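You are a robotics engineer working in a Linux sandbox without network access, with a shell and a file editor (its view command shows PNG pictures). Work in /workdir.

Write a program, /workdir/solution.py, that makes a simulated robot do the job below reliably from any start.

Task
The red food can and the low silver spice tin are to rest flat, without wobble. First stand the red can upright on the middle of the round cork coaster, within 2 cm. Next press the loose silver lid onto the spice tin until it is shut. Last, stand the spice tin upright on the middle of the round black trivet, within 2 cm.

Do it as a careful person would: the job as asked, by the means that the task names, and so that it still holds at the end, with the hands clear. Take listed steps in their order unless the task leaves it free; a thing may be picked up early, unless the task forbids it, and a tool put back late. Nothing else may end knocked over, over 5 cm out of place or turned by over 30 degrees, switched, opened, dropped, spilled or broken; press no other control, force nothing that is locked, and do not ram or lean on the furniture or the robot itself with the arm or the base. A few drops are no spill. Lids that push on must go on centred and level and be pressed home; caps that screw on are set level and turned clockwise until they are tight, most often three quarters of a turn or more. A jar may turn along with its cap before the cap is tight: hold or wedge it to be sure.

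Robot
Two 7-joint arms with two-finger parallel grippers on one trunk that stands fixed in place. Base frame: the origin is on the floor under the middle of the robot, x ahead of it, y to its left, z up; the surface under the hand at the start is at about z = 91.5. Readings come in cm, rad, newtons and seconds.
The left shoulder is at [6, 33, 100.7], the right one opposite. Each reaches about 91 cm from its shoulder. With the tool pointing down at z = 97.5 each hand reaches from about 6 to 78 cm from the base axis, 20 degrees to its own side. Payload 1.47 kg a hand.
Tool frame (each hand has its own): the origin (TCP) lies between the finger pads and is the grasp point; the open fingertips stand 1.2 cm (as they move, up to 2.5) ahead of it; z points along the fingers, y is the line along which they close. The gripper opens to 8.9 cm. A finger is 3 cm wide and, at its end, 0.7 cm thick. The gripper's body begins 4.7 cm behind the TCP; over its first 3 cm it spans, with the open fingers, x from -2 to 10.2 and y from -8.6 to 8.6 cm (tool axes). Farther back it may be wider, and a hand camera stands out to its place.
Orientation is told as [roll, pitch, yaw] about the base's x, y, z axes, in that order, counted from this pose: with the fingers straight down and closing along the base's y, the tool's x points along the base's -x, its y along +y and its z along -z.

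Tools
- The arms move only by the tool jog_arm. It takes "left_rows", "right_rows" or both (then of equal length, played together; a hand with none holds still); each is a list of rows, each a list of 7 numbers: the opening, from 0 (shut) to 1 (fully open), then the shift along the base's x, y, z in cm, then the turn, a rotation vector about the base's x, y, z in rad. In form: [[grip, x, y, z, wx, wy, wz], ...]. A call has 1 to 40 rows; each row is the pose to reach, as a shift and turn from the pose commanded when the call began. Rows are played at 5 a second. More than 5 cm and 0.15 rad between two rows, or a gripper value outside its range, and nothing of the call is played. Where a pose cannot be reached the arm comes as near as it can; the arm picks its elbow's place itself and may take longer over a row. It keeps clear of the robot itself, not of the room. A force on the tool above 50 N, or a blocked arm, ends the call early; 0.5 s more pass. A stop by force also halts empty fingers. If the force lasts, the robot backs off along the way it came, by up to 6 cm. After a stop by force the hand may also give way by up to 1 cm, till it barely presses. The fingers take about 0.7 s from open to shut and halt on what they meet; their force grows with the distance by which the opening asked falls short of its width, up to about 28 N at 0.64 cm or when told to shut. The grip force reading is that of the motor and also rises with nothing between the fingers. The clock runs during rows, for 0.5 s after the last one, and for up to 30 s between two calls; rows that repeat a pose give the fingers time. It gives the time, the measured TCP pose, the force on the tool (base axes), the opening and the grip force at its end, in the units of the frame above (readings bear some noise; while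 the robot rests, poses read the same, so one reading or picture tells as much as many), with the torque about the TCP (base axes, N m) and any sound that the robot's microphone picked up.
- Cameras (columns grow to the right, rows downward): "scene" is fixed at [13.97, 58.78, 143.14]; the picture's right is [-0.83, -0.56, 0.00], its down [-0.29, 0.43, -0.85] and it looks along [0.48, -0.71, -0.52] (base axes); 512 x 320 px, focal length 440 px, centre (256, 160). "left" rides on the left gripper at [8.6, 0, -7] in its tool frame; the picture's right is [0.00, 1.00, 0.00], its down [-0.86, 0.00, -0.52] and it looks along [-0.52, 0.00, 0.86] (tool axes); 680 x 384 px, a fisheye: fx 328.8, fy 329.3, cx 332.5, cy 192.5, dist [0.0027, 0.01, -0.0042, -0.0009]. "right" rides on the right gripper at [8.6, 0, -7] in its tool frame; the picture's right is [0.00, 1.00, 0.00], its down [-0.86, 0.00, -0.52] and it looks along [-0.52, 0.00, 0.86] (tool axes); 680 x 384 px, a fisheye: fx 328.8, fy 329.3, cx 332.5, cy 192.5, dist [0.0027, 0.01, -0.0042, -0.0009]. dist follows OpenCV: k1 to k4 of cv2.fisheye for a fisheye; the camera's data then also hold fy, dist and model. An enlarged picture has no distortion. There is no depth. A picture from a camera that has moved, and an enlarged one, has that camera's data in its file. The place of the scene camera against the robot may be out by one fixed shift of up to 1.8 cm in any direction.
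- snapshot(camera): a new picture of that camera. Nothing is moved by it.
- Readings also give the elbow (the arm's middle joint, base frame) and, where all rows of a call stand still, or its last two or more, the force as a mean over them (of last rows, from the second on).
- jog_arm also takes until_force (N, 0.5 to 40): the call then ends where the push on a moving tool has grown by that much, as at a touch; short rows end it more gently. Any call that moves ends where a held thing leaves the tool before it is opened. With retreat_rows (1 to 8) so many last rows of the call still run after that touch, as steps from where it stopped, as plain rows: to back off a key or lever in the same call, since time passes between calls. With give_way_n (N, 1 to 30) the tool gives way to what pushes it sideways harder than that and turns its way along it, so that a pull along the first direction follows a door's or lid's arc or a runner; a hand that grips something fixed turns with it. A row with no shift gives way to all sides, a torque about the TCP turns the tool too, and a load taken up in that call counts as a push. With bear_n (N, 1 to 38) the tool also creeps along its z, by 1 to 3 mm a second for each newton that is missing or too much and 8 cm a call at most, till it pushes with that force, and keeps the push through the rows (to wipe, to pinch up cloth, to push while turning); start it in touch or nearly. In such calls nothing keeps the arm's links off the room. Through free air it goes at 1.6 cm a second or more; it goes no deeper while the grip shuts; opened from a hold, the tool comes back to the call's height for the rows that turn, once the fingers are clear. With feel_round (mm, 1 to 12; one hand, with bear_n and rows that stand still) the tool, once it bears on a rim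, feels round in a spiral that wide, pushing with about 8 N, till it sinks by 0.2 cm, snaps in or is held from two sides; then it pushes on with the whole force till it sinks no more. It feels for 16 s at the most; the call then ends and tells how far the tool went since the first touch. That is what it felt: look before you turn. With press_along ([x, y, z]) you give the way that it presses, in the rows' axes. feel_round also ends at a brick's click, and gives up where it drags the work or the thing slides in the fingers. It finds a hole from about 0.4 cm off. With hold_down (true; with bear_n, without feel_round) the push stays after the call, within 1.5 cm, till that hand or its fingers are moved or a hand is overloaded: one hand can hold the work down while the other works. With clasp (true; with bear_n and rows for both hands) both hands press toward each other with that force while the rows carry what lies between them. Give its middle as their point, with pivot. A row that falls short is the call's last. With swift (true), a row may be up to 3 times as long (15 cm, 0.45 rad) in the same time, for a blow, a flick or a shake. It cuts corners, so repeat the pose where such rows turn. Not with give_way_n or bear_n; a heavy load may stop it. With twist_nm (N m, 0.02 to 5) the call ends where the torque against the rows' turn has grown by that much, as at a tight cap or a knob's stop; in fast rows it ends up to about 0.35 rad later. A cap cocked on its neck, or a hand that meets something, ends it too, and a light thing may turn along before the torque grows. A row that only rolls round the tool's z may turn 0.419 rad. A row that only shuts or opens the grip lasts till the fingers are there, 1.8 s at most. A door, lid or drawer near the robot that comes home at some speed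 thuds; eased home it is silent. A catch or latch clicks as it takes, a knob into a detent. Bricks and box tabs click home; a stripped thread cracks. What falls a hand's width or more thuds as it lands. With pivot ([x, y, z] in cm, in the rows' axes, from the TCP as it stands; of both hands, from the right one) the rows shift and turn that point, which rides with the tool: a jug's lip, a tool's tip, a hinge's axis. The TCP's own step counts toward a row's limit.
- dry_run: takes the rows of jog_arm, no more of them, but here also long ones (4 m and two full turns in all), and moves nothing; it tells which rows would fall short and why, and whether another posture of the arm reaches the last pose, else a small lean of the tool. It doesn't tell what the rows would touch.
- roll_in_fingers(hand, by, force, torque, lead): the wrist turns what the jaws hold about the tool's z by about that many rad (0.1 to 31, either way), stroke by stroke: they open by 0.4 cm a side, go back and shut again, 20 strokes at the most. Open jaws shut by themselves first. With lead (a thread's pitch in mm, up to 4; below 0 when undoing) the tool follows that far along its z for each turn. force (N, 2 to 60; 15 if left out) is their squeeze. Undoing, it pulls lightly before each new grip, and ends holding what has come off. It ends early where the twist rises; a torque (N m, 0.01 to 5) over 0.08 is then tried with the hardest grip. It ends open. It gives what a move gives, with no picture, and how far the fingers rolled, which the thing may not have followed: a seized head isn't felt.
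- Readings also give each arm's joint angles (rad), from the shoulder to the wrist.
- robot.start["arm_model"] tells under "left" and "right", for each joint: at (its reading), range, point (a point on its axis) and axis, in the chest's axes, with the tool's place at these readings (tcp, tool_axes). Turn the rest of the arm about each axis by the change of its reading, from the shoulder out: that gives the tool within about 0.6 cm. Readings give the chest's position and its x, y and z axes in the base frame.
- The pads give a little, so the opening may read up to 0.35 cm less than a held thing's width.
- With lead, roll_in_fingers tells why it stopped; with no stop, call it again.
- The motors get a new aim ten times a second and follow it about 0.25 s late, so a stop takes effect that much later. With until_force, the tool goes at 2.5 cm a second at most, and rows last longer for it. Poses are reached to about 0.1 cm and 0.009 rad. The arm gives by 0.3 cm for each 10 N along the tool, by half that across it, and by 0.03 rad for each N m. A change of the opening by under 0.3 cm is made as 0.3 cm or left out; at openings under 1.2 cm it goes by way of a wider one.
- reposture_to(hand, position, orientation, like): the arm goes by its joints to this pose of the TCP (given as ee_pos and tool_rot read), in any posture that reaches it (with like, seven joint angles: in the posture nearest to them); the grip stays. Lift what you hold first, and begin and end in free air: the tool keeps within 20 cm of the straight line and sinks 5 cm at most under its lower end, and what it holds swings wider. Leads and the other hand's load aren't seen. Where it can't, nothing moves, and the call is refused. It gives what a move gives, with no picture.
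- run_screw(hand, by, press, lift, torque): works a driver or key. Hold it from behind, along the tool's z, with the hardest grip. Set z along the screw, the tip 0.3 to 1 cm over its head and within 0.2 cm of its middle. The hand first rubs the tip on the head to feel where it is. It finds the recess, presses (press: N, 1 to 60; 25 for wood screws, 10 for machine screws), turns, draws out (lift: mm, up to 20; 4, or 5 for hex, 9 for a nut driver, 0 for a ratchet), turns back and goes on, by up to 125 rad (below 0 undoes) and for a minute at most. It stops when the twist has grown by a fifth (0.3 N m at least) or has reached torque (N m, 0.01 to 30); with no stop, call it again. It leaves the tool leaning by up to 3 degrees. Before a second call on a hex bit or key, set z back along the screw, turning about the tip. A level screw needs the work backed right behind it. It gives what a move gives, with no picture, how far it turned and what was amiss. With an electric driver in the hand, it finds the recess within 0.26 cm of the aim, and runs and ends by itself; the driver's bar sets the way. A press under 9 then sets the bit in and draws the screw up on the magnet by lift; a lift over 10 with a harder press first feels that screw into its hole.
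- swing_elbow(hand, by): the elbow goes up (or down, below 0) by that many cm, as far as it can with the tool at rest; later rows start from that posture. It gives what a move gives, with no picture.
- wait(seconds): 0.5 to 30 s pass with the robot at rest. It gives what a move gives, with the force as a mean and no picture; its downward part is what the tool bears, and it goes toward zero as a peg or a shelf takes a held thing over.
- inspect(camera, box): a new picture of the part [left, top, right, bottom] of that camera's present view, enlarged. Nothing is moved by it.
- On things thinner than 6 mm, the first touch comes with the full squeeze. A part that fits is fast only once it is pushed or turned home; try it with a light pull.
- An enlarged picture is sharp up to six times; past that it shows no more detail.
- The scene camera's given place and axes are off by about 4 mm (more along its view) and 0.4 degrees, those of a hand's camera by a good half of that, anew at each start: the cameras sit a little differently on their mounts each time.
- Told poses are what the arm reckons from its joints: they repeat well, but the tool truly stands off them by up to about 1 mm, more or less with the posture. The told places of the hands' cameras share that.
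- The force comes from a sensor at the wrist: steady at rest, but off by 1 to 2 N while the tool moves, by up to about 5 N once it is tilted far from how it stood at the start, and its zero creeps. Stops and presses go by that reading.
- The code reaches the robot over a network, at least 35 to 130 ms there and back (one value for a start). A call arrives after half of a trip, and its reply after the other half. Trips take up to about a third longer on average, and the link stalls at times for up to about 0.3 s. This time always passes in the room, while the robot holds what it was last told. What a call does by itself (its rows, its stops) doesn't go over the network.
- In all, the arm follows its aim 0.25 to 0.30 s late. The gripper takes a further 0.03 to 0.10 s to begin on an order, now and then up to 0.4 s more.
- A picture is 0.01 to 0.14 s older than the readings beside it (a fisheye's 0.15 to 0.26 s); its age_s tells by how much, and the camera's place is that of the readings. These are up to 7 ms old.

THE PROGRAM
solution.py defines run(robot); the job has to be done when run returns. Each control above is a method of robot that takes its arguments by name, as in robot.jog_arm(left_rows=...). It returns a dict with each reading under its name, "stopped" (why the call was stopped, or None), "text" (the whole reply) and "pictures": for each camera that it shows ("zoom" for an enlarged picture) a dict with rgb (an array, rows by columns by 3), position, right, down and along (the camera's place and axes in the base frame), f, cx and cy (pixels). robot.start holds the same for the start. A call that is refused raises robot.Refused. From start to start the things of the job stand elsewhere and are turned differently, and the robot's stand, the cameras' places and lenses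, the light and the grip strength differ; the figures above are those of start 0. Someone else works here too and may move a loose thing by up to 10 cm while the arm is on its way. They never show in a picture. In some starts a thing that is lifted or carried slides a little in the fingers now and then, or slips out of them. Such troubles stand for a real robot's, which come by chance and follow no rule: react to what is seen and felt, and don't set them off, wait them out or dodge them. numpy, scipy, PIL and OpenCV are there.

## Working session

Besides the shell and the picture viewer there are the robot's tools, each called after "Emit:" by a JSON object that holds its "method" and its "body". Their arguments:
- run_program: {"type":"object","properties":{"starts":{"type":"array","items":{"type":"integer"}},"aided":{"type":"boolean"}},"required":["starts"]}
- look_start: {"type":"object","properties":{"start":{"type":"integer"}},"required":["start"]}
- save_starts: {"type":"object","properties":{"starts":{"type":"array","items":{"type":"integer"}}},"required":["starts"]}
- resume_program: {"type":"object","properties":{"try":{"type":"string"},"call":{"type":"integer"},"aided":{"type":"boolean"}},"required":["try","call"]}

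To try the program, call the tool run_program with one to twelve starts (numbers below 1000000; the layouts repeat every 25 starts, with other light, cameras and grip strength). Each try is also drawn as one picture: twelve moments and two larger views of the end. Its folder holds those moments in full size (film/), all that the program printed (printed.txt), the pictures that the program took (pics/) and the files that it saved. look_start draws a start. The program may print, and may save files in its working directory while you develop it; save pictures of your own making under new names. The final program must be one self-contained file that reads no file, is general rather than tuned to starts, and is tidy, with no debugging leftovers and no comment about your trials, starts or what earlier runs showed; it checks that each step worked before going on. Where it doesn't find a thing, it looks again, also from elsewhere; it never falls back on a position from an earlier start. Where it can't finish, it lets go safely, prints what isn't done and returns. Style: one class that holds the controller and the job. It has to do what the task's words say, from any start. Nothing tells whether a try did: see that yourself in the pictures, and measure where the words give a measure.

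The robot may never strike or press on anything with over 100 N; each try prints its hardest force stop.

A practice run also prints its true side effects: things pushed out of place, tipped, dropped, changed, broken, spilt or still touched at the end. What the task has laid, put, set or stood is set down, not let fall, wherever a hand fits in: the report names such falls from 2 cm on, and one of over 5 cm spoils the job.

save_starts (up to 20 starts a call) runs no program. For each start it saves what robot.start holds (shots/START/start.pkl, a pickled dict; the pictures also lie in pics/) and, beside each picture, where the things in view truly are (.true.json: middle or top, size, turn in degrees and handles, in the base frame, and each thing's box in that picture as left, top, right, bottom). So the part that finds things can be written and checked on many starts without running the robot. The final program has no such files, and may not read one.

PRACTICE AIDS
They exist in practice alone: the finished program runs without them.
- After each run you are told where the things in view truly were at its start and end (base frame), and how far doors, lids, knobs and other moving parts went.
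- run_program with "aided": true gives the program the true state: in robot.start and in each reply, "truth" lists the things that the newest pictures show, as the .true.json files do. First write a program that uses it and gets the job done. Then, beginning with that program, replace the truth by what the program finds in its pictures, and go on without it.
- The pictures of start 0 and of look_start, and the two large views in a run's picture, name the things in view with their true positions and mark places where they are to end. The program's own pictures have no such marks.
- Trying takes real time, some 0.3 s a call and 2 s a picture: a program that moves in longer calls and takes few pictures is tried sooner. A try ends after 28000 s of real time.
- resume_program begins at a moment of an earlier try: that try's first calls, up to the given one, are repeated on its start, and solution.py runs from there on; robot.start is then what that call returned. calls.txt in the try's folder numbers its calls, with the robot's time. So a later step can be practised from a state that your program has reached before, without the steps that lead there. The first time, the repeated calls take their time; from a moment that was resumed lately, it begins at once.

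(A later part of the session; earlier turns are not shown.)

View /workdir/runs/006_start12/pics/012_zoom.png

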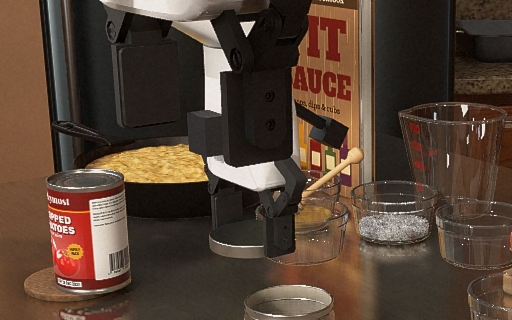

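```bash
cd /workdir; cat > dev/aided1.py <<'E'
import pickle
import numpy as np
from scipy.spatial import ConvexHull
from scipy.spatial.transform import Rotation

TABLE = 91.5
HANDS = ("left", "right")
SIDE = {"left": 1, "right": -1}
DOWN = np.diag([-1.0, 1.0, -1.0])
RADIUS = {"can": 3.75, "coaster": 5.0, "tin": 4.0, "lid": 4.15, "trivet": 9.0}
HEIGHT = {"can": 11.0, "coaster": 0.8, "tin": 4.6, "lid": 1.2, "trivet": 1.8}
NAMES = {"can": "can of tomatoes", "coaster": "cork coaster", "tin": "spice tin", "lid": "spice tin lid", "trivet": "trivet"}
DEPTH = {"can": 2.8, "tin": 1.6, "lid": -0.45}
LEANS = (0.0, 0.2, 0.35, 0.5, 0.62, 0.75)


def axes(pose):
    c, s, cl, sl = np.cos(pose[3]), np.sin(pose[3]), np.cos(pose[4]), np.sin(pose[4])
    return np.array([[-c * cl, -s, -c * sl], [-s * cl, c, -s * sl], [sl, 0.0, -cl]])


def shifted(pose, by):
    return np.r_[pose[:3] + by, pose[3:]]


def backed(pose, by):
    return shifted(pose, -by * axes(pose)[:, 2])


def outline():
    pts = [(x, s * y, z) for z, y in ((1.3, 5.2), (-0.7, 5.6), (-2.7, 6.1), (-3.7, 7.2), (-4.7, 8.6), (-7.7, 8.6))
           for s in (-1, 1) for x in (-1.6, 0, 1.6)]
    pts += [(x, y, -4.7) for x in (-2, 2, 6, 8, 10.5) for y in (-2.5, 0, 2.5)]
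    pts += [(x, y, -5.5) for x in (-2, 2) for y in (-6, 6)]
    pts += [(12, y, -7.5) for y in (-2.5, 2.5)]
    pts += [(4.4 * np.cos(a), 5.6 * np.sin(a), z) for z in (-8, -12, -16, -21) for a in np.arange(8) * np.pi / 4]
    return np.array(pts, float)


GRIPPER = outline()


class Job:
    def __init__(self, robot):
        self.robot = robot
        self.now = robot.start
        self.grip = {h: 1.0 for h in HANDS}
        self.things = {}
        self.truth = {}
        self.n = 0
        self.shut = False
        self.snapped = False
        self.shoulder = {h: np.array(robot.start["chest position"]) + robot.start["arm_model"][h]["point"][0] for h in HANDS}
        self.take(robot.start)

    def take(self, reply):
        if "left_ee_pos" in reply:
            self.now = reply
        for t in reply.get("truth") or []:
            key = t["name"] if t["name"] in NAMES.values() else (t["name"], tuple(np.round(np.array(t.get("centre", [0, 0, 0])[:2]) / 4)))
            self.truth[key] = t
        if "snap" in str(reply.get("heard", "")):
            self.snapped = True
        return reply

    def log(self, tag, hand):
        r = self.now
        extra = [l[:90] for l in r["text"].split("\n") if not l.startswith(("left_", "right_", "chest", "time", "left joints", "right joints"))]
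        print(f"{r['time']:6.1f} {tag} {hand[0]}", r[hand + "_ee_pos"], r[hand + "_tool_rot"], "F", r[hand + "_wrist_force"], "w", r[hand + "_width"], extra or "")

    def picture(self, hand, tag):
        pic = self.take(self.robot.snapshot(camera=hand))["pictures"][hand]
        self.n += 1
        pickle.dump(dict(pic=pic, hand=hand, truth=dict(self.truth), read={k: v for k, v in self.now.items() if k not in ("pictures", "truth", "arm_model")}), open(f"p{self.n:03d}_{tag}.pkl", "wb"))
        for k, n in NAMES.items():
            if n in self.truth:
                t = self.truth[n]
                new = np.array([*t["centre"][:2], t["foot_top_z"][1]])
                if k in self.things and np.abs(new - self.things[k]).max() > 0.25 or t["tilt"]:
                    print("     truth", tag, k, new, "tilt", t["tilt"])
                self.things[k] = new
        return pic

    def heading(self, hand, p):
        return np.arctan2(p[1] - self.shoulder[hand][1], p[0] - self.shoulder[hand][0])

    def pose(self, hand):
        p, (_, lean, yaw) = self.now[hand + "_ee_pos"], self.now[hand + "_tool_rot"]
        guess = self.heading(hand, p) + SIDE[hand] * (self.now[hand + "_joint angles"][6] + np.pi)
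        return np.array([*p, yaw + 2 * np.pi * np.round((guess - yaw) / (2 * np.pi)), lean])

    def slack(self, hand, pose):
        z = axes(pose)[:, 2]
        arm = pose[:3] - self.shoulder[hand] - 24.7 * z
        along = arm @ z
        return 64.8 - np.hypot(along, np.linalg.norm(arm - along * z) - 7.6)

    def pulled_in(self, hand, pose, margin=0.8):
        for _ in range(60):
            short = margin - self.slack(hand, pose)
            if short <= 0:
                break
            a = self.heading(hand, pose)
            pose = shifted(pose, -max(short, 0.1) * np.array([np.cos(a), np.sin(a), 0]))
        return pose

    def obstacles(self, skip=()):
        rows = [(*p[:2], RADIUS[k], p[2]) for k, p in self.things.items() if k not in skip]
        rows += [(*t["centre"][:2], 5.1, 96.7) for t in self.truth.values() if "ramekin" in t["name"]]
        return np.array(rows, float).reshape(-1, 4)

    def clearance(self, hand, pose, obstacles, load=None):
        R = axes(pose)
        pts = [pose[:3] + GRIPPER @ R.T]
        wrist = pose[:3] - 24.7 * R[:, 2]
        pts.append(self.shoulder[hand] + np.outer(np.linspace(0.55, 1, 8), wrist - self.shoulder[hand]) - [0, 0, 4.5])
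        if load is not None:
            radius, drop = load
            a = np.arange(12) * np.pi / 6
            pts.append(pose[:3] + np.c_[radius * np.cos(a), radius * np.sin(a), np.full(12, -drop)])
        pts = np.vstack(pts)
        side = np.hypot(pts[:, None, 0] - obstacles[:, 0], pts[:, None, 1] - obstacles[:, 1]) - obstacles[:, 2]
        return np.maximum(side, 1.5 * (pts[:, None, 2] - obstacles[:, 3])).min(initial=9.0)

    @staticmethod
    def between(points, step, turn=0.14):
        out = []
        for a, b in zip(points, points[1:]):
            n = max(1, int(np.ceil(max(np.linalg.norm((b - a)[:3]) / step, np.linalg.norm((b - a)[3:]) / turn))))
            out += [a + (b - a) * k / n for k in range(1, n + 1)]
        return out

    def play(self, hand, poses, tag="", **options):
        poses = list(poses)
        while poses:
            start = self.pose(hand)
            base = Rotation.from_euler("xyz", self.now[hand + "_tool_rot"]).as_matrix() @ DOWN
            rows = []
            while poses and len(rows) < 40 and (not rows or abs(poses[0][3] - start[3]) < 2.9):
                p = poses.pop(0)
                turn = Rotation.from_matrix(axes(p) @ base.T).as_rotvec()
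                rows.append([self.grip[hand], *map(float, p[:3] - start[:3]), *map(float, turn)])
            reply = self.take(self.robot.jog_arm(**{hand + "_rows": rows}, **options))
            if reply["stopped"]:
                self.log(tag, hand)
                return False
        self.log(tag, hand)
        return True

    def move(self, hand, goal, step=2.0, tag="", **options):
        return self.play(hand, self.between([self.pose(hand), goal], step, 0.12) + [goal], tag, **options)

    def hold(self, hand, rows=1, grip=None, tag="", **options):
        if grip is not None:
            self.grip[hand] = grip
        r = self.take(self.robot.jog_arm(**{hand + "_rows": [[self.grip[hand], 0, 0, 0, 0, 0, 0]] * rows}, **options))
        self.log(tag, hand)
        return r

    def route(self, hand, start, goal, skip=(), load=None):
        obstacles = self.obstacles(skip)
        low = max(start[2], goal[2])
        mid = (start + goal) / 2
        way = goal[:2] - start[:2]
        across = np.array([-way[1], way[0], 0]) / (np.linalg.norm(way) + 1e-6)
        best = None
        for rise, swerve in sorted(((r, s) for r in (0, 3, 6, 10, 15) for s in (0, 4, -4, 8, -8, 13, -13, 18, -18)), key=lambda c: 3 * c[0] + abs(c[1])):
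            points = [start] + [np.r_[p[:2], low + rise, p[3:]] for p in (start, shifted(mid, swerve * across), goal)] + [goal]
            path = [self.pulled_in(hand, p, min(0.8, self.slack(hand, start), self.slack(hand, goal))) for p in self.between(points, 2.5, 0.3)]
            ends = min(self.clearance(hand, p, obstacles, load) for p in (start, goal))
            gap = min(self.clearance(hand, p, obstacles, load) for p in path)
            if best is None or gap > best[0] + 0.1:
                best = gap, path, (rise, swerve)
            if gap >= min(1.5, ends - 0.1):
                best = gap, path, (rise, swerve)
                break
        print("     route", np.round(best[0], 1), best[2])
        return best[1]

    def travel(self, hand, goal, skip=(), load=None, tag="travel"):
        start = self.pose(hand)
        path = self.route(hand, start, goal, skip, load)
        thin = self.resample([start] + path, 2.0 if load else 3.5, 0.1 if load else 0.135)
        return self.play(hand, thin + [goal], tag)

    @staticmethod
    def resample(points, step, turn):
        points = np.array(points)
        d = np.diff(points, axis=0)
        s = np.r_[0, np.cumsum(np.maximum(np.linalg.norm(d[:, :3], axis=1) / step, np.linalg.norm(d[:, 3:], axis=1) / turn) + 1e-6)]
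        at = np.linspace(0, s[-1], int(np.ceil(s[-1])) + 1)[1:]
        return list(np.stack([np.interp(at, s, points[:, i]) for i in range(5)], 1))

    def polar(self, hand, radius, heading, z, twist=np.pi, lean=0.0):
        a = SIDE[hand] * heading
        return np.array([*(self.shoulder[hand][:2] + radius * np.array([np.cos(a), np.sin(a)])), z, a + SIDE[hand] * twist, lean])

    def park(self, hand):
        self.travel(hand, self.polar(hand, 30, 0.35, TABLE + 28), tag="park")

    def stance(self, hand, point, lean, skip, hover=7.0):
        """Cheapest yaw at which the hand can work at this point: (cost, pose) or None."""
        obstacles = self.obstacles(skip)
        obstacles = obstacles[np.hypot(*(obstacles[:, :2] - point[:2]).T) < 35]
        best = None
        for twist in np.pi + np.arange(-16, 17) * np.pi / 18:
            pose = np.r_[point, self.heading(hand, point) + SIDE[hand] * twist, lean]
            slack = min(self.slack(hand, shifted(pose, [0, 0, 3.0])), self.slack(hand, backed(pose, hover)), self.slack(hand, pose))
            if slack < 0.8:
                continue
            gap = self.clearance(hand, pose, obstacles)
            cost = 6 * lean + 0.3 * abs(twist - np.pi) + 2 * max(0, 2.5 - gap) ** 2 + 0.5 * max(0, 3 - slack)
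            if best is None or cost < best[0]:
                best = cost, pose
        return best

    def plan(self, kind, place, hands=HANDS, leans=LEANS, skip=()):
        """Hand and poses to take a thing and to put it with its top at `place`."""
        best = None
        for hand in hands:
            for lean in leans:
                a = self.stance(hand, self.things[kind] - [0, 0, DEPTH[kind]], lean, (kind, *skip), 7 + DEPTH[kind])
                b = a and self.stance(hand, place - [0, 0, DEPTH[kind]], lean, (kind, *skip), 7 + DEPTH[kind])
                if b and (best is None or a[0] + b[0] < best[0]):
                    best = a[0] + b[0], hand, a[1], b[1]
        print("     plan", kind, best and (round(best[0], 2), best[1], np.round(best[2], 2), np.round(best[3], 2)))
        return best

    def use(self, hand):
        other = HANDS[hand == "left"]
        if np.linalg.norm(self.pose(other)[:3] - self.polar(other, 30, 0.35, TABLE + 28)[:3]) > 2:
            self.park(other)

    def pick(self, hand, kind, pose, spin=False):
        self.use(hand)
        self.grip[hand] = 1.0
        over = lambda d: backed(np.r_[self.things[kind], pose[3:]], d)
        self.travel(hand, over(7.0))
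        was = self.things[kind].copy()
        self.picture(hand, kind + "_hover")
        if np.linalg.norm(was - self.things[kind]) > 1:
            print("MOVED", kind, was, self.things[kind])
            return False
        if spin:
            here = over(7.0)
            for t in (-2.1, 2.1):
                self.move(hand, np.r_[here[:3], self.heading(hand, here) + SIDE[hand] * (np.pi + t), here[4]], tag="spin")
                self.picture(hand, kind + "_spin")
            self.move(hand, here)
        self.move(hand, over(2.8), tag="near")
        self.picture(hand, kind + "_near")
        if np.linalg.norm(was - self.things[kind]) > 1:
            print("MOVED", kind, was, self.things[kind])
            self.move(hand, self.pulled_in(hand, shifted(self.pose(hand), [0, 0, 5])))
            return False
        goal = np.r_[self.things[kind] - [0, 0, DEPTH[kind]], pose[3:]]
        if not self.move(hand, goal, 0.5, tag="down", until_force=4):
            self.move(hand, over(7.0))
            return False
        self.picture(hand, kind + "_around")
        self.hold(hand, 1, 0.0, tag="close")
        return True

    def leave(self, hand, kind, depth):
        self.hold(hand, 1, 1.0, tag="open")
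        self.move(hand, self.pulled_in(hand, backed(self.pose(hand), 7 + depth)), 1.0, tag="leave")
        self.picture(hand, kind + "_left")

    def carry(self, kind, base, plan, lift, spin=False):
        _, hand, a, b = plan
        if not self.pick(hand, kind, a, spin):
            return False
        drop = HEIGHT[kind] - DEPTH[kind]
        skip = (kind, "lid") if kind == "tin" and self.shut else (kind,)
        p = self.pose(hand)
        target = lambda: self.things[base].copy() if isinstance(base, str) else base
        z = max(p[2], target()[2] + drop) + lift
        ok = self.move(hand, np.r_[p[:2], z, p[3:]], 1.0, tag="lift")
        if ok:
            self.picture(hand, kind + "_lifted")
            ok = self.travel(hand, np.r_[target()[:2], z, b[3:]], skip, (RADIUS[kind], drop), tag="carry")
        if ok:
            was = target()
            self.picture(hand, kind + "_over")
            if np.linalg.norm(was - target()) > 0.5:
                print("MOVED", base, was, target())
                ok = self.travel(hand, np.r_[target()[:2], z, b[3:]], skip, (RADIUS[kind], drop), tag="carry")
        if ok and self.now[hand + "_width"] > 6:
            self.move(hand, np.r_[target()[:2], target()[2] + drop - 0.8, b[3:]], 0.3, tag="set", until_force=3)
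        else:
            print("LOST", kind)
            self.picture(hand, kind + "_lost")
        self.leave(hand, kind, DEPTH[kind])
        return ok

    def work_spot(self):
        a = np.arange(12) * np.pi / 6
        rim = np.vstack([p[:2] + RADIUS[k] * np.c_[np.cos(a), np.sin(a)] for k, p in self.things.items()])
        hull = ConvexHull(rim).equations
        obstacles = self.obstacles(("tin",))
        best = None
        for x in np.arange(rim[:, 0].min(), rim[:, 0].max(), 1.0):
            for y in np.arange(rim[:, 1].min(), rim[:, 1].max(), 1.0):
                if (hull @ [x, y, 1]).max() > -2:
                    continue
                pose = np.array([x, y, TABLE + 12, 0, 0])
                reach = max(min(self.slack(h, pose), self.slack(h, np.r_[self.things["trivet"][:2], pose[2:]])) for h in HANDS)
                reach = min(reach, max(min(self.slack(h, pose), self.slack(h, np.r_[self.things["lid"][:2], TABLE + 5, 0, 0]) + 3) for h in HANDS))
                gap = (np.hypot(obstacles[:, 0] - x, obstacles[:, 1] - y) - obstacles[:, 2] - 4 - 0.25 * (obstacles[:, 3] - TABLE)).min()
                cost = 0.05 * np.hypot(x - self.things["tin"][0], y - self.things["tin"][1]) + max(0, 3 - reach) ** 2 + max(0, 4 - gap) ** 2
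                if best is None or cost < best[0]:
                    best = cost, np.array([x, y, TABLE])
        print("     spot", best)
        return best[1]

    def fit_lid(self, plan):
        _, hand, a, b = plan
        self.use(hand)
        self.travel(hand, np.r_[self.things["tin"] + [0, 0, 7], b[3:]])
        self.picture(hand, "tin_hover")
        if not self.pick(hand, "lid", a):
            return False
        drop = 1.2 - DEPTH["lid"]
        p = self.pose(hand)
        ok = self.move(hand, shifted(p, [0, 0, 2]), 1.0, tag="lift")
        self.picture(hand, "lid_lifted")
        z = self.things["tin"][2] + drop + 1.2
        b = np.r_[self.things["tin"][:2], z, b[3:]]
        aside = shifted(b, -4.5 * axes(b)[:, 0])
        ok = ok and self.travel(hand, aside, ("lid",), (4.2, drop), tag="carry")
        self.picture(hand, "lid_aside")
        if ok and self.now[hand + "_width"] > 6:
            b[:2] = self.things["tin"][:2]
            ok = self.travel(hand, b, ("lid",), (4.2, drop), tag="carry")
            self.picture(hand, "lid_over")
        if not ok or self.now[hand + "_width"] < 6:
            print("LOST lid")
            self.picture(hand, "lid_lost")
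            self.leave(hand, "lid", 0)
            return False
        b[:2] = self.things["tin"][:2] - (self.things["lid"][:2] - self.pose(hand)[:2])
        self.move(hand, shifted(b, [0, 0, -0.7]), tag="aim")
        self.move(hand, shifted(b, [0, 0, -0.7]), tag="aim")
        self.move(hand, shifted(b, [0, 0, -2.5]), 0.15, tag="seat", until_force=2)
        print("     seat height", round(self.pose(hand)[2] - p[2], 2))
        self.picture(hand, "lid_seated")
        self.hold(hand, 1, 1.0, tag="open")
        self.move(hand, shifted(self.pose(hand), [0, 0, 4]), 1.0)
        self.picture(hand, "lid_on")
        self.hold(hand, 1, 0.0, tag="fist")
        self.move(hand, np.r_[self.things["lid"] + [0, 0, 1.5], b[3:]], 0.3, tag="touch", until_force=4)
        for f in (15, 26, 38):
            self.hold(hand, 5, bear_n=f, tag=f"press{f}")
        self.move(hand, np.r_[self.things["lid"] + [0, 0, 7], b[3:]], 1.0)
        self.hold(hand, 1, 1.0)
        self.picture(hand, "lid_pressed")
        self.shut = self.snapped
        print("SHUT", self.shut, self.things["lid"], self.things["tin"])
        return self.shut

    def survey(self):
        for hand in HANDS:
            self.n += 1
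            pickle.dump(dict(pic=self.robot.start["pictures"][hand], hand=hand, truth=dict(self.truth), read={k: v for k, v in self.now.items() if k not in ("pictures", "truth", "arm_model")}), open(f"p{self.n:03d}_start.pkl", "wb"))
        for hand, heading, radius in (("right", 0.1, 45), ("left", -0.45, 48), ("left", 0.45, 45), ("right", -0.45, 48)):
            self.travel(hand, self.polar(hand, radius, heading, TABLE + 29, np.pi, 0.72), tag="survey")
            self.picture(hand, "survey")

    def run(self):
        self.survey()
        T = self.things
        spin = True
        for _ in range(3):
            if np.hypot(*(T["can"] - T["coaster"])[:2]) > 0.7:
                self.carry("can", "coaster", self.plan("can", T["coaster"] + [0, 0, 11]), 1.5, spin)
        for _ in range(5):
            if self.shut or self.truth[NAMES["lid"]]["tilt"]:
                break
            plan = self.plan("lid", T["tin"] + [0, 0, 0.4], leans=(0.0,), skip=("tin",) * 0)
            onward = self.plan("tin", T["trivet"] + [0, 0, 4.6])
            if plan is None or onward is None or onward[0] > 6:
                spot = self.work_spot()
                self.carry("tin", spot, self.plan("tin", spot + [0, 0, 4.6]), 2.5)
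                continue
            self.fit_lid(plan)
        for _ in range(3):
            if self.shut and np.hypot(*(T["tin"] - T["trivet"])[:2]) > 0.7:
                lid = T.pop("lid", None)
                plan = self.plan("tin", T["trivet"] + [0, 0, 4.6], skip=("lid",))
                self.use(plan[1])
                self.travel(plan[1], np.r_[T["trivet"] + [0, 0, 12], plan[3][3:]])
                self.picture(plan[1], "trivet_hover")
                self.carry("tin", "trivet", plan, 1.2)
        for hand in HANDS:
            self.park(hand)
        print("END", {k: v.tolist() for k, v in T.items()}, self.shut)


def run(robot):
    Job(robot).run()
E
cp dev/aided1.py solution.py
```

```text
(no output)
```

Emit:
{"method": "run_program", "body": {"starts": [13], "aided": true}}

```text
start 13: the program ran to its end; ended at 141 s after 96 calls; force stops 0; side effects: none; picture: runs/007_start13/film.png
truly, at the start (base frame, cm): can of tomatoes middle [54.0, 22.7, 97.8], turned -90.0 degrees; cork coaster middle [53.0, 25.0, 91.9], turned -90.0 degrees; spice tin middle [78.7, 3.1, 93.8], turned -2.0 degrees; trivet middle [52.7, -27.2, 92.4], turned -95.0 degrees; spice tin lid middle [64.0, 8.0, 92.1], turned -90.0 degrees
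truly, at the end (base frame, cm): can of tomatoes middle [53.0, 24.9, 97.8], turned -88.0 degrees; cork coaster middle [53.0, 25.0, 91.9], turned -90.0 degrees; spice tin middle [52.7, -27.2, 95.6], turned -18.0 degrees; trivet middle [52.7, -27.2, 92.4], turned -95.0 degrees; spice tin lid middle [52.8, -27.2, 97.6], turned -155.0 degrees
truly, parts that move: linen drawer slides from 0 (shut) to 360 (open) mm: 0 at the start, 0 to 0 on the way, 0 at the end; utensil drawer slides from 0 (shut) to 360 (open) mm: 0 at the start, 0 to 0 on the way, 0 at the end; cookbook cover turns from 0 (shut) to 175 (open) degrees: 0 at the start, 0 to 0 on the way, 0 at the end
and): the force on the tool changed by as much as was asked; the c']
 103.4 press15 l [57.72, -3.31, 98.82] [-0.007, 0.009, 2.534] F [-3.1, 2.6, 15.1] w 0.0 
 105.0 press26 l [57.69, -3.3, 98.74] [-0.007, 0.014, 2.534] F [-5.5, 4.1, 25.8] w 0.0 ['heard: snap']
 106.6 press38 l [57.69, -3.31, 98.73] [-0.007, 0.018, 2.534] F [-9.3, 7.1, 38.4] w 0.0 
 108.4  l [57.66, -3.11, 100.44] [0.002, -0.016, 2.531] F [0.4, 0.1, -0.2] w 0.0 
 109.7  l [57.66, -3.1, 100.44] [0.002, -0.016, 2.531] F [0.4, 0.0, -0.1] w 8.9 
SHUT True [57.7 -3.2 96.4] [57.6 -3.2 96.1]
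     plan tin (np.float64(0.0), 'right', array([57.6 , -3.2 , 94.5 , -2.62,  0.  ]), array([ 52.7 , -27.2 ,  96.3 ,  -3.02,   0.  ]))
     route 8.1 (0, 0)
 114.7 park l [34.18, 43.27, 119.51] [0.006, -0.004, -2.796] F [-0.1, 0.2, 0.1] w 8.9 
     route 9.0 (0, 0)
 117.9 travel r [52.69, -27.13, 105.31] [0.0, -0.002, -3.016] F [0.0, -0.1, 0.2] w 8.9 
     route 8.1 (0, 0)
 120.3 travel r [57.56, -3.31, 103.06] [-0.002, -0.004, -2.622] F [0.0, -0.1, 0.2] w 8.9 
 121.8 near r [57.64, -3.21, 98.9] [-0.002, 0.005, -2.622] F [-0.4, 0.0, 0.3] w 8.9 
 124.4 down r [57.6, -3.15, 94.56] [0.007, 0.005, -2.613] F [0.1, -0.1, 0.3] w 8.9 
 126.0 close r [57.64, -3.14, 94.64] [0.007, 0.001, -2.613] F [0.9, 0.1, 2.1] w 8.35 
 127.4 lift r [57.61, -3.18, 97.39] [-0.002, 0.002, -2.613] F [0.0, 0.0, -0.5] w 8.35 
     truth tin_lifted tin [57.6 -3.1 98.9] tilt 0
     truth tin_lifted lid [57.6 -3.2 99.2] tilt 0
     route 1.8 (0, 0)
 130.8 carry r [52.71, -27.17, 97.53] [-0.002, -0.002, -3.016] F [0.2, 0.2, -0.5] w 8.35 
     truth tin_over tin [ 52.7 -27.1  99. ] tilt 0
     truth tin_over lid [ 52.7 -27.2  99.3] tilt 0
 132.5 set r [52.72, -27.18, 96.45] [0.0, -0.002, -3.016] F [0.1, 0.4, 0.3] w 8.35 ['stopped in row 5 (right hand): the force on the tool changed by as much as was asked; the ']
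 133.5 open r [52.72, -27.18, 96.45] [-0.002, -0.002, -3.016] F [0.1, 0.2, 0.2] w 8.9 
 136.1 leave r [52.69, -27.22, 105.08] [0.0, 0.0, -3.016] F [0.0, 0.1, 0.4] w 8.9 
     truth tin_left tin [ 52.7 -27.2  97.9] tilt 0
     truth tin_left lid [ 52.8 -27.2  98.2] tilt 0
     route 9.0 (0, 0)
 137.2 park l [34.23, 43.27, 119.49] [0.004, -0.005, -2.796] F [0.2, 0.0, -0.1] w 8.9 
     route 9.0 (0, 0)
 140.5 park r [34.16, -43.3, 119.52] [0.002, 0.003, 2.789] F [-0.1, 0.1, 0.3] w 8.9 
END {'can': [53.0, 24.9, 103.3], 'coaster': [53.0, 25.0, 92.3], 'tin': [52.7, -27.2, 97.9], 'trivet': [52.7, -27.2, 93.3], 'lid': [52.8, -27.2, 98.2]} True
```

```bash
cd /workdir; python3 - <<'E'
s=open('dev/aided1.py').read()
s=s.replace('''TABLE = 91.5
''','''TABLE = 91.5
_print = print
def print(*a):
    with open("log.txt", "a") as f:
        _print(*a, file=f)
    if a[0] in ("MOVED", "LOST", "LOST lid", "SHUT", "END"):
        _print(*a)
''',1)
s=s.replace('''        self.move(hand, np.r_[self.things["lid"] + [0, 0, 7], b[3:]], 1.0)
''','''        self.move(hand, np.r_[self.things["lid"] + [0, 0, 7], b[3:]], 1.0)
        self.move(hand, np.r_[self.things["lid"] + [0, 0, 7], b[3:]], 1.0)
''')
open('dev/aided1.py','w').write(s); open('solution.py','w').write(s)
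E
grep -v "route\|truth" runs/007_start13/printed.txt | sed -n 14,52p | cut -c1-170
```

```text
  49.1 lift l [53.97, 22.67, 101.97] [-0.002, 0.0, 2.934] F [-0.2, 0.0, -4.9] w 7.42 
  50.4 carry l [53.01, 24.99, 102.11] [-0.004, 0.002, 2.971] F [0.3, 0.1, -4.8] w 7.42 
  52.5 set l [53.01, 24.98, 100.59] [0.002, 0.007, 2.971] F [0.8, -0.1, -3.1] w 7.42 ['stopped in row 8 (left hand): the force on the tool changed by as much as was asked
  53.5 open l [53.02, 24.99, 100.59] [0.007, 0.0, 2.971] F [0.2, 0.3, -0.2] w 8.9 
  56.3 leave l [52.97, 25.0, 110.42] [-0.005, 0.0, 2.971] F [0.2, 0.2, -0.3] w 8.9 
     plan lid None
     plan tin (np.float64(8.01), 'left', array([78.7,  3.1, 94.5,  2.4,  0.5]), array([ 52.7 , -27.2 ,  96.3 ,   2.23,   0.5 ]))
     spot (np.float64(1.1177116329544683), array([57.7, -3.2, 91.5]))
     plan tin (np.float64(6.52), 'left', array([78.7,  3.1, 94.5,  2.4,  0.5]), array([57.7 , -3.2 , 94.5 ,  2.53,  0.5 ]))
  59.6 travel l [76.28, 5.38, 102.15] [0.009, 0.499, 2.407] F [0.3, 0.2, -0.4] w 8.9 
  61.0 near l [77.69, 4.04, 98.64] [-0.002, 0.503, 2.403] F [0.1, 0.2, 0.1] w 8.9 
  63.7 down l [78.67, 2.99, 94.47] [-0.002, 0.503, 2.403] F [0.1, 0.3, 0.0] w 8.9 
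  65.2 close l [78.66, 3.0, 94.48] [-0.002, 0.503, 2.403] F [0.0, 0.3, -0.1] w 7.81 
  66.6 lift l [78.72, 3.06, 96.99] [-0.002, 0.503, 2.403] F [-0.1, 0.2, -0.5] w 7.81 
  69.7 carry l [57.64, -3.19, 97.03] [0.002, 0.498, 2.529] F [0.2, 0.0, -0.7] w 7.81 
  72.7 set l [57.71, -3.23, 94.5] [0.0, 0.498, 2.529] F [-0.1, 0.0, 0.2] w 7.74 ['stopped in row 12 (left hand): the force on the tool changed by as much as was asked; th
  73.6 open l [57.71, -3.23, 94.5] [0.0, 0.498, 2.529] F [0.1, 0.1, 0.0] w 8.9 
  76.2 leave l [54.33, -0.86, 102.02] [0.002, 0.498, 2.529] F [0.0, -0.2, -0.2] w 8.9 
     plan lid (np.float64(3.61), 'left', array([64.  ,  8.  , 93.15,  3.26,  0.  ]), array([57.7 , -3.2 , 96.95,  2.53,  0.  ]))
     plan tin (np.float64(0.0), 'right', array([57.7 , -3.2 , 94.5 , -2.62,  0.  ]), array([ 52.7 , -27.2 ,  96.3 ,  -3.02,   0.  ]))
  78.0 travel l [57.7, -3.25, 103.11] [-0.005, 0.002, 2.536] F [0.1, 0.3, -0.6] w 8.9 
  80.4 travel l [63.97, 7.99, 99.74] [0.002, -0.002, -3.03] F [0.0, 0.5, 0.0] w 8.9 
  81.8 near l [64.05, 8.07, 95.46] [0.002, -0.003, -3.021] F [0.1, 0.3, -0.8] w 8.9 
  83.6 down l [64.0, 7.96, 93.17] [-0.002, 0.003, -3.03] F [0.0, 0.1, 0.1] w 8.9 
  85.2 close l [64.0, 7.95, 93.2] [-0.002, 0.005, -3.03] F [-0.1, 0.0, 0.0] w 8.38 
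  86.4 lift l [63.96, 7.98, 95.16] [-0.002, 0.003, -3.03] F [0.5, 0.4, -0.4] w 8.38 
  89.3 carry l [54.04, -0.59, 98.94] [0.0, 0.002, 2.536] F [0.3, 0.1, -0.1] w 8.38 
  90.7 carry l [57.67, -3.2, 99.01] [0.001, 0.0, 2.529] F [0.0, 0.3, -0.3] w 8.38 
  91.8 aim l [57.7, -3.22, 98.23] [0.001, -0.002, 2.529] F [0.3, 0.0, -0.3] w 8.38 
  92.7 aim l [57.7, -3.22, 98.24] [0.001, 0.0, 2.529] F [0.2, 0.1, -0.2] w 8.38 
  95.4 seat l [57.67, -3.18, 96.98] [0.001, -0.002, 2.529] F [-0.1, 0.1, 0.2] w 8.38 ['stopped in row 10 (left hand): the force on the tool changed by as much as was aske
     seat height 3.78
  96.4 open l [57.67, -3.18, 96.98] [0.001, -0.002, 2.529] F [-0.1, 0.3, 0.0] w 8.9 
  98.0  l [57.66, -3.13, 100.97] [0.001, 0.0, 2.529] F [0.2, 0.2, -0.1] w 8.9 
  99.4 fist l [57.66, -3.13, 100.98] [0.002, 0.0, 2.534] F [0.2, -0.3, -0.1] w 0.0 
 101.8 touch l [57.65, -3.23, 98.85] [-0.007, 0.002, 2.534] F [0.5, -0.1, 0.4] w 0.0 ['stopped in row 9 (left hand): the force on the tool changed by as much as was asked
 103.4 press15 l [57.72, -3.31, 98.82] [-0.007, 0.009, 2.534] F [-3.1, 2.6, 15.1] w 0.0 
 105.0 press26 l [57.69, -3.3, 98.74] [-0.007, 0.014, 2.534] F [-5.5, 4.1, 25.8] w 0.0 ['heard: snap']
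 106.6 press38 l [57.69, -3.31, 98.73] [-0.007, 0.018, 2.534] F [-9.3, 7.1, 38.4] w 0.0 
```

Emit:
{"method": "run_program", "body": {"starts": [100,101,102,103,104,105,106,107,108,109,110,111], "aided": true}}

```text
start 100: the program ran to its end; ended at 148 s after 97 calls; force stops 0; side effects: none; picture: runs/008_start100/film.png
truly, at the start (base frame, cm): can of tomatoes middle [54.0, 17.7, 97.8], turned -90.0 degrees; cork coaster middle [53.0, 20.0, 91.9], turned -90.0 degrees; spice tin middle [65.0, 16.4, 93.8], turned 138.0 degrees; trivet middle [51.3, -42.9, 92.4], turned -160.0 degrees; spice tin lid middle [64.0, 3.0, 92.1], turned -90.0 degrees
truly, at the end (base frame, cm): can of tomatoes middle [53.0, 20.0, 97.8], turned -88.0 degrees; cork coaster middle [53.0, 20.0, 91.9], turned -90.0 degrees; spice tin middle [51.3, -42.8, 95.6], turned 70.0 degrees; trivet middle [51.3, -42.9, 92.4], turned -160.0 degrees; spice tin lid middle [51.3, -42.9, 97.6], turned -146.0 degrees
truly, parts that move: linen drawer slides from 0 (shut) to 360 (open) mm: 0 at the start, 0 to 0 on the way, 0 at the end; utensil drawer slides from 0 (shut) to 360 (open) mm: 0 at the start, 0 to 0 on the way, 0 at the end; cookbook cover turns from 0 (shut) to 175 (open) degrees: 0 at the start, 0 to 0 on the way, 0 at the end; first chapters of the cookbook turns from 0 (shut) to 165 (open) degrees: 0 at the start, 0 to 0 on the way, 0 at the end
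SHUT True [51.2  5.  96.4] [51.2  5.1 96.1]
END {'can': [53.0, 20.0, 103.3], 'coaster': [53.0, 20.0, 92.3], 'tin': [51.3, -42.8, 97.9], 'trivet': [51.3, -42.9, 93.3], 'lid': [51.3, -42.9, 98.2]} True

start 101: the program ran to its end; ended at 122 s after 82 calls; force stops 0; side effects: none; picture: runs/008_start101/film.png
truly, at the start (base frame, cm): can of tomatoes middle [49.0, 17.7, 97.8], turned -90.0 degrees; cork coaster middle [48.0, 20.0, 91.9], turned -90.0 degrees; spice tin middle [56.7, -12.6, 93.8], turned 37.0 degrees; trivet middle [57.1, -38.0, 92.4], turned -15.0 degrees; spice tin lid middle [59.0, 3.0, 92.1], turned -90.0 degrees
truly, at the end (base frame, cm): can of tomatoes middle [48.0, 20.1, 97.8], turned -88.0 degrees; cork coaster middle [48.0, 20.0, 91.9], turned -90.0 degrees; spice tin middle [57.1, -38.0, 95.6], turned 9.0 degrees; trivet middle [57.1, -38.0, 92.4], turned -15.0 degrees; spice tin lid middle [57.1, -38.0, 97.6], turned -100.0 degrees
truly, parts that move: linen drawer slides from 0 (shut) to 360 (open) mm: 0 at the start, 0 to 0 on the way, 0 at the end; utensil drawer slides from 0 (shut) to 360 (open) mm: 0 at the start, 0 to 0 on the way, 0 at the end; cookbook cover turns from 0 (shut) to 175 (open) degrees: 0 at the start, 0 to 0 on the way, 0 at the end
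SHUT True [ 56.6 -12.6  96.4] [ 56.6 -12.7  96.1]
END {'can': [48.0, 20.1, 103.3], 'coaster': [48.0, 20.0, 92.3], 'tin': [57.1, -38.0, 97.9], 'trivet': [57.1, -38.0, 93.3], 'lid': [57.1, -38.0, 98.2]} True

start 102: the program ran to its end; ended at 140 s after 97 calls; force stops 0; side effects: none; picture: runs/008_start102/film.png
truly, at the start (base frame, cm): can of tomatoes middle [49.0, 27.7, 97.8], turned -90.0 degrees; cork coaster middle [48.0, 30.0, 91.9], turned -90.0 degrees; spice tin middle [72.5, 9.2, 93.8], turned -155.0 degrees; trivet middle [50.8, -18.4, 92.4], turned 11.0 degrees; spice tin lid middle [59.0, 13.0, 92.1], turned -90.0 degrees; empty ramekin middle [72.1, 23.7, 94.1], turned -90.0 degrees; empty ramekin middle [73.0, -10.0, 94.1], turned -90.0 degrees
truly, at the end (base frame, cm): can of tomatoes middle [48.0, 30.0, 97.8], turned -87.0 degrees; cork coaster middle [48.0, 30.0, 91.9], turned -90.0 degrees; spice tin middle [50.8, -18.3, 95.6], turned -171.0 degrees; trivet middle [50.8, -18.4, 92.4], turned 11.0 degrees; spice tin lid middle [50.8, -18.4, 97.6], turned -96.0 degrees
truly, parts that move: utensil drawer slides from 0 (shut) to 360 (open) mm: 0 at the start, 0 to 0 on the way, 0 at the end; linen drawer slides from 0 (shut) to 360 (open) mm: 0 at the start, 0 to 0 on the way, 0 at the end; cookbook cover turns from 0 (shut) to 175 (open) degrees: 0 at the start, 0 to 0 on the way, 0 at the end
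SHUT True [58.8  0.5 96.4] [58.8  0.5 96.1]
END {'can': [48.0, 30.0, 103.3], 'coaster': [48.0, 30.0, 92.3], 'tin': [50.8, -18.3, 97.9], 'trivet': [50.8, -18.4, 93.3], 'lid': [50.8, -18.4, 98.2]} True

start 103: the program ran to its end; ended at 145 s after 98 calls; force stops 0; side effects: none; picture: runs/008_start103/film.png
truly, at the start (base frame, cm): can of tomatoes middle [54.0, 22.7, 97.8], turned -90.0 degrees; cork coaster middle [53.0, 25.0, 91.9], turned -90.0 degrees; spice tin middle [77.7, -0.9, 93.8], turned -1.0 degrees; trivet middle [50.4, -23.2, 92.4], turned -125.0 degrees; spice tin lid middle [64.0, 8.0, 92.1], turned -90.0 degrees
truly, at the end (base frame, cm): can of tomatoes middle [53.0, 24.9, 97.8], turned -87.0 degrees; cork coaster middle [53.0, 25.0, 91.9], turned -90.0 degrees; spice tin middle [50.4, -23.1, 95.6], turned -29.0 degrees; trivet middle [50.4, -23.2, 92.4], turned -125.0 degrees; spice tin lid middle [50.4, -23.1, 97.6], turned -149.0 degrees
truly, parts that move: linen drawer slides from 0 (shut) to 360 (open) mm: 0 at the start, 0 to 0 on the way, 0 at the end; utensil drawer slides from 0 (shut) to 360 (open) mm: 0 at the start, 0 to 0 on the way, 0 at the end; cookbook cover turns from 0 (shut) to 175 (open) degrees: 0 at the start, 0 to 0 on the way, 0 at the end
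SHUT True [57.5 -3.4 96.4] [57.4 -3.3 96.1]
END {'can': [53.0, 24.9, 103.3], 'coaster': [53.0, 25.0, 92.3], 'tin': [50.4, -23.1, 97.9], 'trivet': [50.4, -23.2, 93.3], 'lid': [50.4, -23.1, 98.2]} True

start 104: the program ran to its end; ended at 147 s after 97 calls; force stops 0; side effects: none; picture: runs/008_start104/film.png
truly, at the start (base frame, cm): can of tomatoes middle [54.0, 22.7, 97.8], turned -90.0 degrees; cork coaster middle [53.0, 25.0, 91.9], turned -90.0 degrees; spice tin middle [65.7, 18.6, 93.8], turned 85.0 degrees; trivet middle [63.0, -41.8, 92.4], turned -97.0 degrees; spice tin lid middle [64.0, 8.0, 92.1], turned -90.0 degrees
truly, at the end (base frame, cm): can of tomatoes middle [53.1, 25.0, 97.8], turned -88.0 degrees; cork coaster middle [53.0, 25.0, 91.9], turned -90.0 degrees; spice tin middle [63.1, -41.7, 95.6], turned -30.0 degrees; trivet middle [63.0, -41.8, 92.4], turned -97.0 degrees; spice tin lid middle [63.1, -41.8, 97.6], turned -145.0 degrees
truly, parts that move: linen drawer slides from 0 (shut) to 360 (open) mm: 0 at the start, 0 to 0 on the way, 0 at the end; utensil drawer slides from 0 (shut) to 360 (open) mm: 0 at the start, 0 to 0 on the way, 0 at the end; cookbook cover turns from 0 (shut) to 175 (open) degrees: 0 at the start, 0 to 0 on the way, 0 at the end
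SHUT True [52.2 10.2 96.4] [52.1 10.2 96.1]
END {'can': [53.1, 25.0, 103.3], 'coaster': [53.0, 25.0, 92.3], 'tin': [63.1, -41.7, 97.9], 'trivet': [63.0, -41.8, 93.3], 'lid': [63.1, -41.8, 98.2]} True

start 105: the program ran to its end; ended at 143 s after 98 calls; force stops 0; side effects: none; picture: runs/008_start105/film.png
truly, at the start (base frame, cm): can of tomatoes middle [49.0, 27.7, 97.8], turned -90.0 degrees; cork coaster middle [48.0, 30.0, 91.9], turned -90.0 degrees; spice tin middle [70.4, 8.6, 93.8], turned -65.0 degrees; trivet middle [43.8, -20.4, 92.4], turned 73.0 degrees; spice tin lid middle [59.0, 13.0, 92.1], turned -90.0 degrees; empty ramekin middle [73.0, -10.0, 94.1], turned -90.0 degrees; linen drawer middle [54.3, -10.8, 78.4], slid to 0.0 (shut 0.0, open 36.0)
truly, at the end (base frame, cm): can of tomatoes middle [48.0, 30.0, 97.8], turned -86.0 degrees; cork coaster middle [48.0, 30.0, 91.9], turned -90.0 degrees; spice tin middle [43.8, -20.3, 95.6], turned -90.0 degrees; trivet middle [43.8, -20.4, 92.4], turned 73.0 degrees; spice tin lid middle [43.8, -20.4, 97.6], turned -95.0 degrees
truly, parts that move: linen drawer slides from 0 (shut) to 360 (open) mm: 0 at the start, 0 to 0 on the way, 0 at the end; utensil drawer slides from 0 (shut) to 360 (open) mm: 0 at the start, 0 to 0 on the way, 0 at the end; cookbook cover turns from 0 (shut) to 175 (open) degrees: 0 at the start, 0 to 0 on the way, 0 at the end
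SHUT True [58.7  0.4 96.4] [58.7  0.5 96.1]
END {'can': [48.0, 30.0, 103.3], 'coaster': [48.0, 30.0, 92.3], 'tin': [43.8, -20.3, 97.9], 'trivet': [43.8, -20.4, 93.3], 'lid': [43.8, -20.4, 98.2]} True

start 106: the program ran to its end; ended at 143 s after 97 calls; force stops 0; side effects: none; picture: runs/008_start106/film.png
truly, at the start (base frame, cm): can of tomatoes middle [49.0, 27.7, 97.8], turned -90.0 degrees; cork coaster middle [48.0, 30.0, 91.9], turned -90.0 degrees; spice tin middle [71.4, 10.9, 93.8], turned 140.0 degrees; trivet middle [52.9, -22.2, 92.4], turned 133.0 degrees; spice tin lid middle [59.0, 13.0, 92.1], turned -90.0 degrees
truly, at the end (base frame, cm): can of tomatoes middle [48.0, 29.9, 97.8], turned -87.0 degrees; cork coaster middle [48.0, 30.0, 91.9], turned -90.0 degrees; spice tin middle [52.9, -22.2, 95.6], turned 147.0 degrees; trivet middle [52.9, -22.2, 92.4], turned 133.0 degrees; spice tin lid middle [52.9, -22.2, 97.6], turned -110.0 degrees
truly, parts that move: utensil drawer slides from 0 (shut) to 360 (open) mm: 0 at the start, 0 to 0 on the way, 0 at the end; linen drawer slides from 0 (shut) to 360 (open) mm: 0 at the start, 0 to 0 on the way, 0 at the end; cookbook cover turns from 0 (shut) to 175 (open) degrees: 0 at the start, 0 to 0 on the way, 0 at the end
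SHUT True [59.1 -0.3 96.4] [59.1 -0.2 96.1]
END {'can': [48.0, 29.9, 103.3], 'coaster': [48.0, 30.0, 92.3], 'tin': [52.9, -22.2, 97.9], 'trivet': [52.9, -22.2, 93.3], 'lid': [52.9, -22.2, 98.2]} True

start 107: the program ran to its end; ended at 156 s after 99 calls; force stops 0; side effects: none; picture: runs/008_start107/film.png
truly, at the start (base frame, cm): can of tomatoes middle [54.0, 22.7, 97.8], turned -90.0 degrees; cork coaster middle [53.0, 25.0, 91.9], turned -90.0 degrees; spice tin middle [62.7, -7.5, 93.8], turned -38.0 degrees; trivet middle [52.6, -35.8, 92.4], turned 107.0 degrees; spice tin lid middle [64.0, 8.0, 92.1], turned -90.0 degrees
truly, at the end (base frame, cm): can of tomatoes middle [53.1, 25.0, 97.8], turned -88.0 degrees; cork coaster middle [53.0, 25.0, 91.9], turned -90.0 degrees; spice tin middle [52.6, -35.8, 95.6], turned -69.0 degrees; trivet middle [52.6, -35.8, 92.4], turned 107.0 degrees; spice tin lid middle [52.6, -35.8, 97.6], turned -165.0 degrees
truly, parts that move: linen drawer slides from 0 (shut) to 360 (open) mm: 0 at the start, 0 to 0 on the way, 0 at the end; utensil drawer slides from 0 (shut) to 360 (open) mm: 0 at the start, 0 to 0 on the way, 0 at the end; cookbook cover turns from 0 (shut) to 175 (open) degrees: 0 at the start, 0 to 0 on the way, 0 at the end
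SHUT True [57.4 -2.7 96.4] [57.4 -2.7 96.1]
END {'can': [53.1, 25.0, 103.3], 'coaster': [53.0, 25.0, 92.3], 'tin': [52.6, -35.8, 97.9], 'trivet': [52.6, -35.8, 93.3], 'lid': [52.6, -35.8, 98.2]} True

start 108: the program ran to its end; ended at 123 s after 82 calls; force stops 0; side effects: none; picture: runs/008_start108/film.png
truly, at the start (base frame, cm): can of tomatoes middle [22.1, 61.3, 97.8], turned -45.0 degrees; cork coaster middle [19.8, 62.2, 91.9], turned -45.0 degrees; spice tin middle [32.4, 50.9, 93.8], turned -144.0 degrees; trivet middle [57.4, 16.8, 92.4], turned 160.0 degrees; cornbread middle [20.8, 97.5, 94.1]; cast-iron skillet middle [14.1, 102.8, 94.4], turned 142.0 degrees; utensil drawer middle [16.6, 74.3, 78.4], slid to 0.0 (shut 0.0, open 36.0); empty ramekin middle [41.3, 74.8, 94.1], turned -45.0 degrees; honey ramekin middle [38.7, 87.4, 94.1], turned -45.0 degrees
truly, at the end (base frame, cm): can of tomatoes middle [19.8, 62.3, 97.8], turned -40.0 degrees; cork coaster middle [19.8, 62.2, 91.9], turned -45.0 degrees; spice tin middle [57.4, 16.8, 95.6], turned 166.0 degrees; trivet middle [57.4, 16.8, 92.4], turned 160.0 degrees; spice tin lid middle [57.4, 16.8, 97.6], turned -98.0 degrees; empty ramekin middle [41.3, 74.8, 94.1], turned -45.0 degrees; empty ramekin middle [65.8, 51.6, 94.1], turned -45.0 degrees
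truly, parts that move: utensil drawer slides from 0 (shut) to 360 (open) mm: 0 at the start, 0 to 0 on the way, 0 at the end; cookbook cover turns from 0 (shut) to 175 (open) degrees: 0 at the start, 0 to 0 on the way, 0 at the end; linen drawer slides from 0 (shut) to 360 (open) mm: 0 at the start, 0 to 0 on the way, 0 at the end
SHUT True [32.4 50.9 96.4] [32.4 50.9 96.1]
END {'can': [19.8, 62.3, 103.3], 'coaster': [19.8, 62.2, 92.3], 'tin': [57.4, 16.8, 97.9], 'trivet': [57.4, 16.8, 93.3], 'lid': [57.4, 16.8, 98.2]} True

start 109: the program ran to its end; ended at 144 s after 97 calls; force stops 0; side effects: none; picture: runs/008_start109/film.png
truly, at the start (base frame, cm): can of tomatoes middle [49.0, 17.7, 97.8], turned -90.0 degrees; cork coaster middle [48.0, 20.0, 91.9], turned -90.0 degrees; spice tin middle [75.5, 1.5, 93.8], turned 87.0 degrees; trivet middle [51.6, -30.8, 92.4], turned -46.0 degrees; spice tin lid middle [59.0, 3.0, 92.1], turned -90.0 degrees; linen drawer middle [54.3, -20.8, 78.4], slid to 0.0 (shut 0.0, open 36.0); empty ramekin middle [73.0, -20.0, 94.1], turned -90.0 degrees
truly, at the end (base frame, cm): can of tomatoes middle [48.1, 19.9, 97.8], turned -87.0 degrees; cork coaster middle [48.0, 20.0, 91.9], turned -90.0 degrees; spice tin middle [51.6, -30.8, 95.6], turned 86.0 degrees; trivet middle [51.6, -30.8, 92.4], turned -46.0 degrees; spice tin lid middle [51.6, -30.8, 97.6], turned -152.0 degrees
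truly, parts that move: linen drawer slides from 0 (shut) to 360 (open) mm: 0 at the start, 0 to 0 on the way, 0 at the end; utensil drawer slides from 0 (shut) to 360 (open) mm: 0 at the start, 0 to 0 on the way, 0 at the end; cookbook cover turns from 0 (shut) to 175 (open) degrees: 0 at the start, 0 to 0 on the way, 0 at the end
SHUT True [63.6 -8.9 96.4] [63.6 -8.9 96.1]
END {'can': [48.1, 19.9, 103.3], 'coaster': [48.0, 20.0, 92.3], 'tin': [51.6, -30.8, 97.9], 'trivet': [51.6, -30.8, 93.3], 'lid': [51.6, -30.8, 98.2]} True

start 110: the program ran to its end; ended at 122 s after 82 calls; force stops 0; side effects: none; picture: runs/008_start110/film.png
truly, at the start (base frame, cm): can of tomatoes middle [39.0, 17.7, 97.8], turned -90.0 degrees; cork coaster middle [38.0, 20.0, 91.9], turned -90.0 degrees; spice tin middle [62.8, -5.2, 93.8], turned -158.0 degrees; trivet middle [44.5, -16.8, 92.4], turned 174.0 degrees; spice tin lid middle [49.0, 3.0, 92.1], turned -90.0 degrees; empty ramekin middle [62.1, 13.7, 94.1], turned -90.0 degrees; honey ramekin middle [69.2, 24.4, 94.1], turned -90.0 degrees; empty ramekin middle [63.0, -20.0, 94.1], turned -90.0 degrees; honey dipper middle [72.2, 23.9, 96.2], turned -92.0 degrees; utensil drawer middle [44.3, 30.7, 78.4], slid to 0.0 (shut 0.0, open 36.0); salt ramekin middle [74.8, 13.3, 94.1], turned -90.0 degrees; teaspoon middle [65.9, -30.7, 95.5], turned 56.0 degrees; mustard ramekin middle [64.4, -32.7, 94.1], turned -90.0 degrees; linen drawer middle [44.3, -20.8, 78.4], slid to 0.0 (shut 0.0, open 36.0)
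truly, at the end (base frame, cm): can of tomatoes middle [37.9, 20.0, 97.8], turned -86.0 degrees; cork coaster middle [38.0, 20.1, 91.9], turned -90.0 degrees; spice tin middle [44.5, -16.9, 95.6], turned -162.0 degrees; trivet middle [44.5, -16.8, 92.4], turned 174.0 degrees; spice tin lid middle [44.5, -16.9, 97.6], turned -151.0 degrees; cornbread middle [63.7, 44.2, 94.1]; cast-iron skillet middle [62.7, 52.7, 94.4], turned 97.0 degrees; teaspoon middle [65.9, -30.7, 95.5], turned 56.0 degrees; mustard ramekin middle [64.4, -32.7, 94.1], turned -90.0 degrees; utensil drawer middle [44.3, 30.7, 78.4], slid to 0.0 (shut 0.0, open 36.0)
truly, parts that move: utensil drawer slides from 0 (shut) to 360 (open) mm: 0 at the start, 0 to 0 on the way, 0 at the end; linen drawer slides from 0 (shut) to 360 (open) mm: 0 at the start, 0 to 0 on the way, 0 at the end; cookbook cover turns from 0 (shut) to 175 (open) degrees: 0 at the start, 0 to 0 on the way, 0 at the end; first chapters of the cookbook turns from 0 (shut) to 165 (open) degrees: 0 at the start, 0 to 0 on the way, 0 at the end
SHUT True [62.7 -5.2 96.4] [62.7 -5.2 96.1]
END {'can': [37.9, 20.0, 103.3], 'coaster': [38.0, 20.1, 92.3], 'tin': [44.5, -16.9, 97.9], 'trivet': [44.5, -16.8, 93.3], 'lid': [44.5, -16.9, 98.2]} True

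start 111: the program ran to its end; ended at 145 s after 97 calls; force stops 0; side effects: none; picture: runs/008_start111/film.png
truly, at the start (base frame, cm): can of tomatoes middle [49.0, 27.7, 97.8], turned -90.0 degrees; cork coaster middle [48.0, 30.0, 91.9], turned -90.0 degrees; spice tin middle [70.8, 8.2, 93.8], turned -76.0 degrees; trivet middle [51.0, -28.1, 92.4], turned 162.0 degrees; spice tin lid middle [59.0, 13.0, 92.1], turned -90.0 degrees; linen drawer middle [54.3, -10.8, 78.4], slid to 0.0 (shut 0.0, open 36.0); empty ramekin middle [73.0, -10.0, 94.1], turned -90.0 degrees; teaspoon middle [75.9, -20.7, 95.5], turned 56.0 degrees; mustard ramekin middle [74.4, -22.7, 94.1], turned -90.0 degrees
truly, at the end (base frame, cm): can of tomatoes middle [48.0, 30.0, 97.8], turned -87.0 degrees; cork coaster middle [48.0, 30.0, 91.9], turned -90.0 degrees; spice tin middle [51.0, -28.0, 95.6], turned -113.0 degrees; trivet middle [51.0, -28.1, 92.4], turned 162.0 degrees; spice tin lid middle [51.1, -28.0, 97.6], turned -117.0 degrees
truly, parts that move: linen drawer slides from 0 (shut) to 360 (open) mm: 0 at the start, 0 to 0 on the way, 0 at the end; utensil drawer slides from 0 (shut) to 360 (open) mm: 0 at the start, 0 to 0 on the way, 0 at the end; cookbook cover turns from 0 (shut) to 175 (open) degrees: 0 at the start, 0 to 0 on the way, 0 at the end
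SHUT True [59.2  0.  96.4] [59.1  0.  96.1]
END {'can': [48.0, 30.0, 103.3], 'coaster': [48.0, 30.0, 92.3], 'tin': [51.0, -28.0, 97.9], 'trivet': [51.0, -28.1, 93.3], 'lid': [51.1, -28.0, 98.2]} True
```

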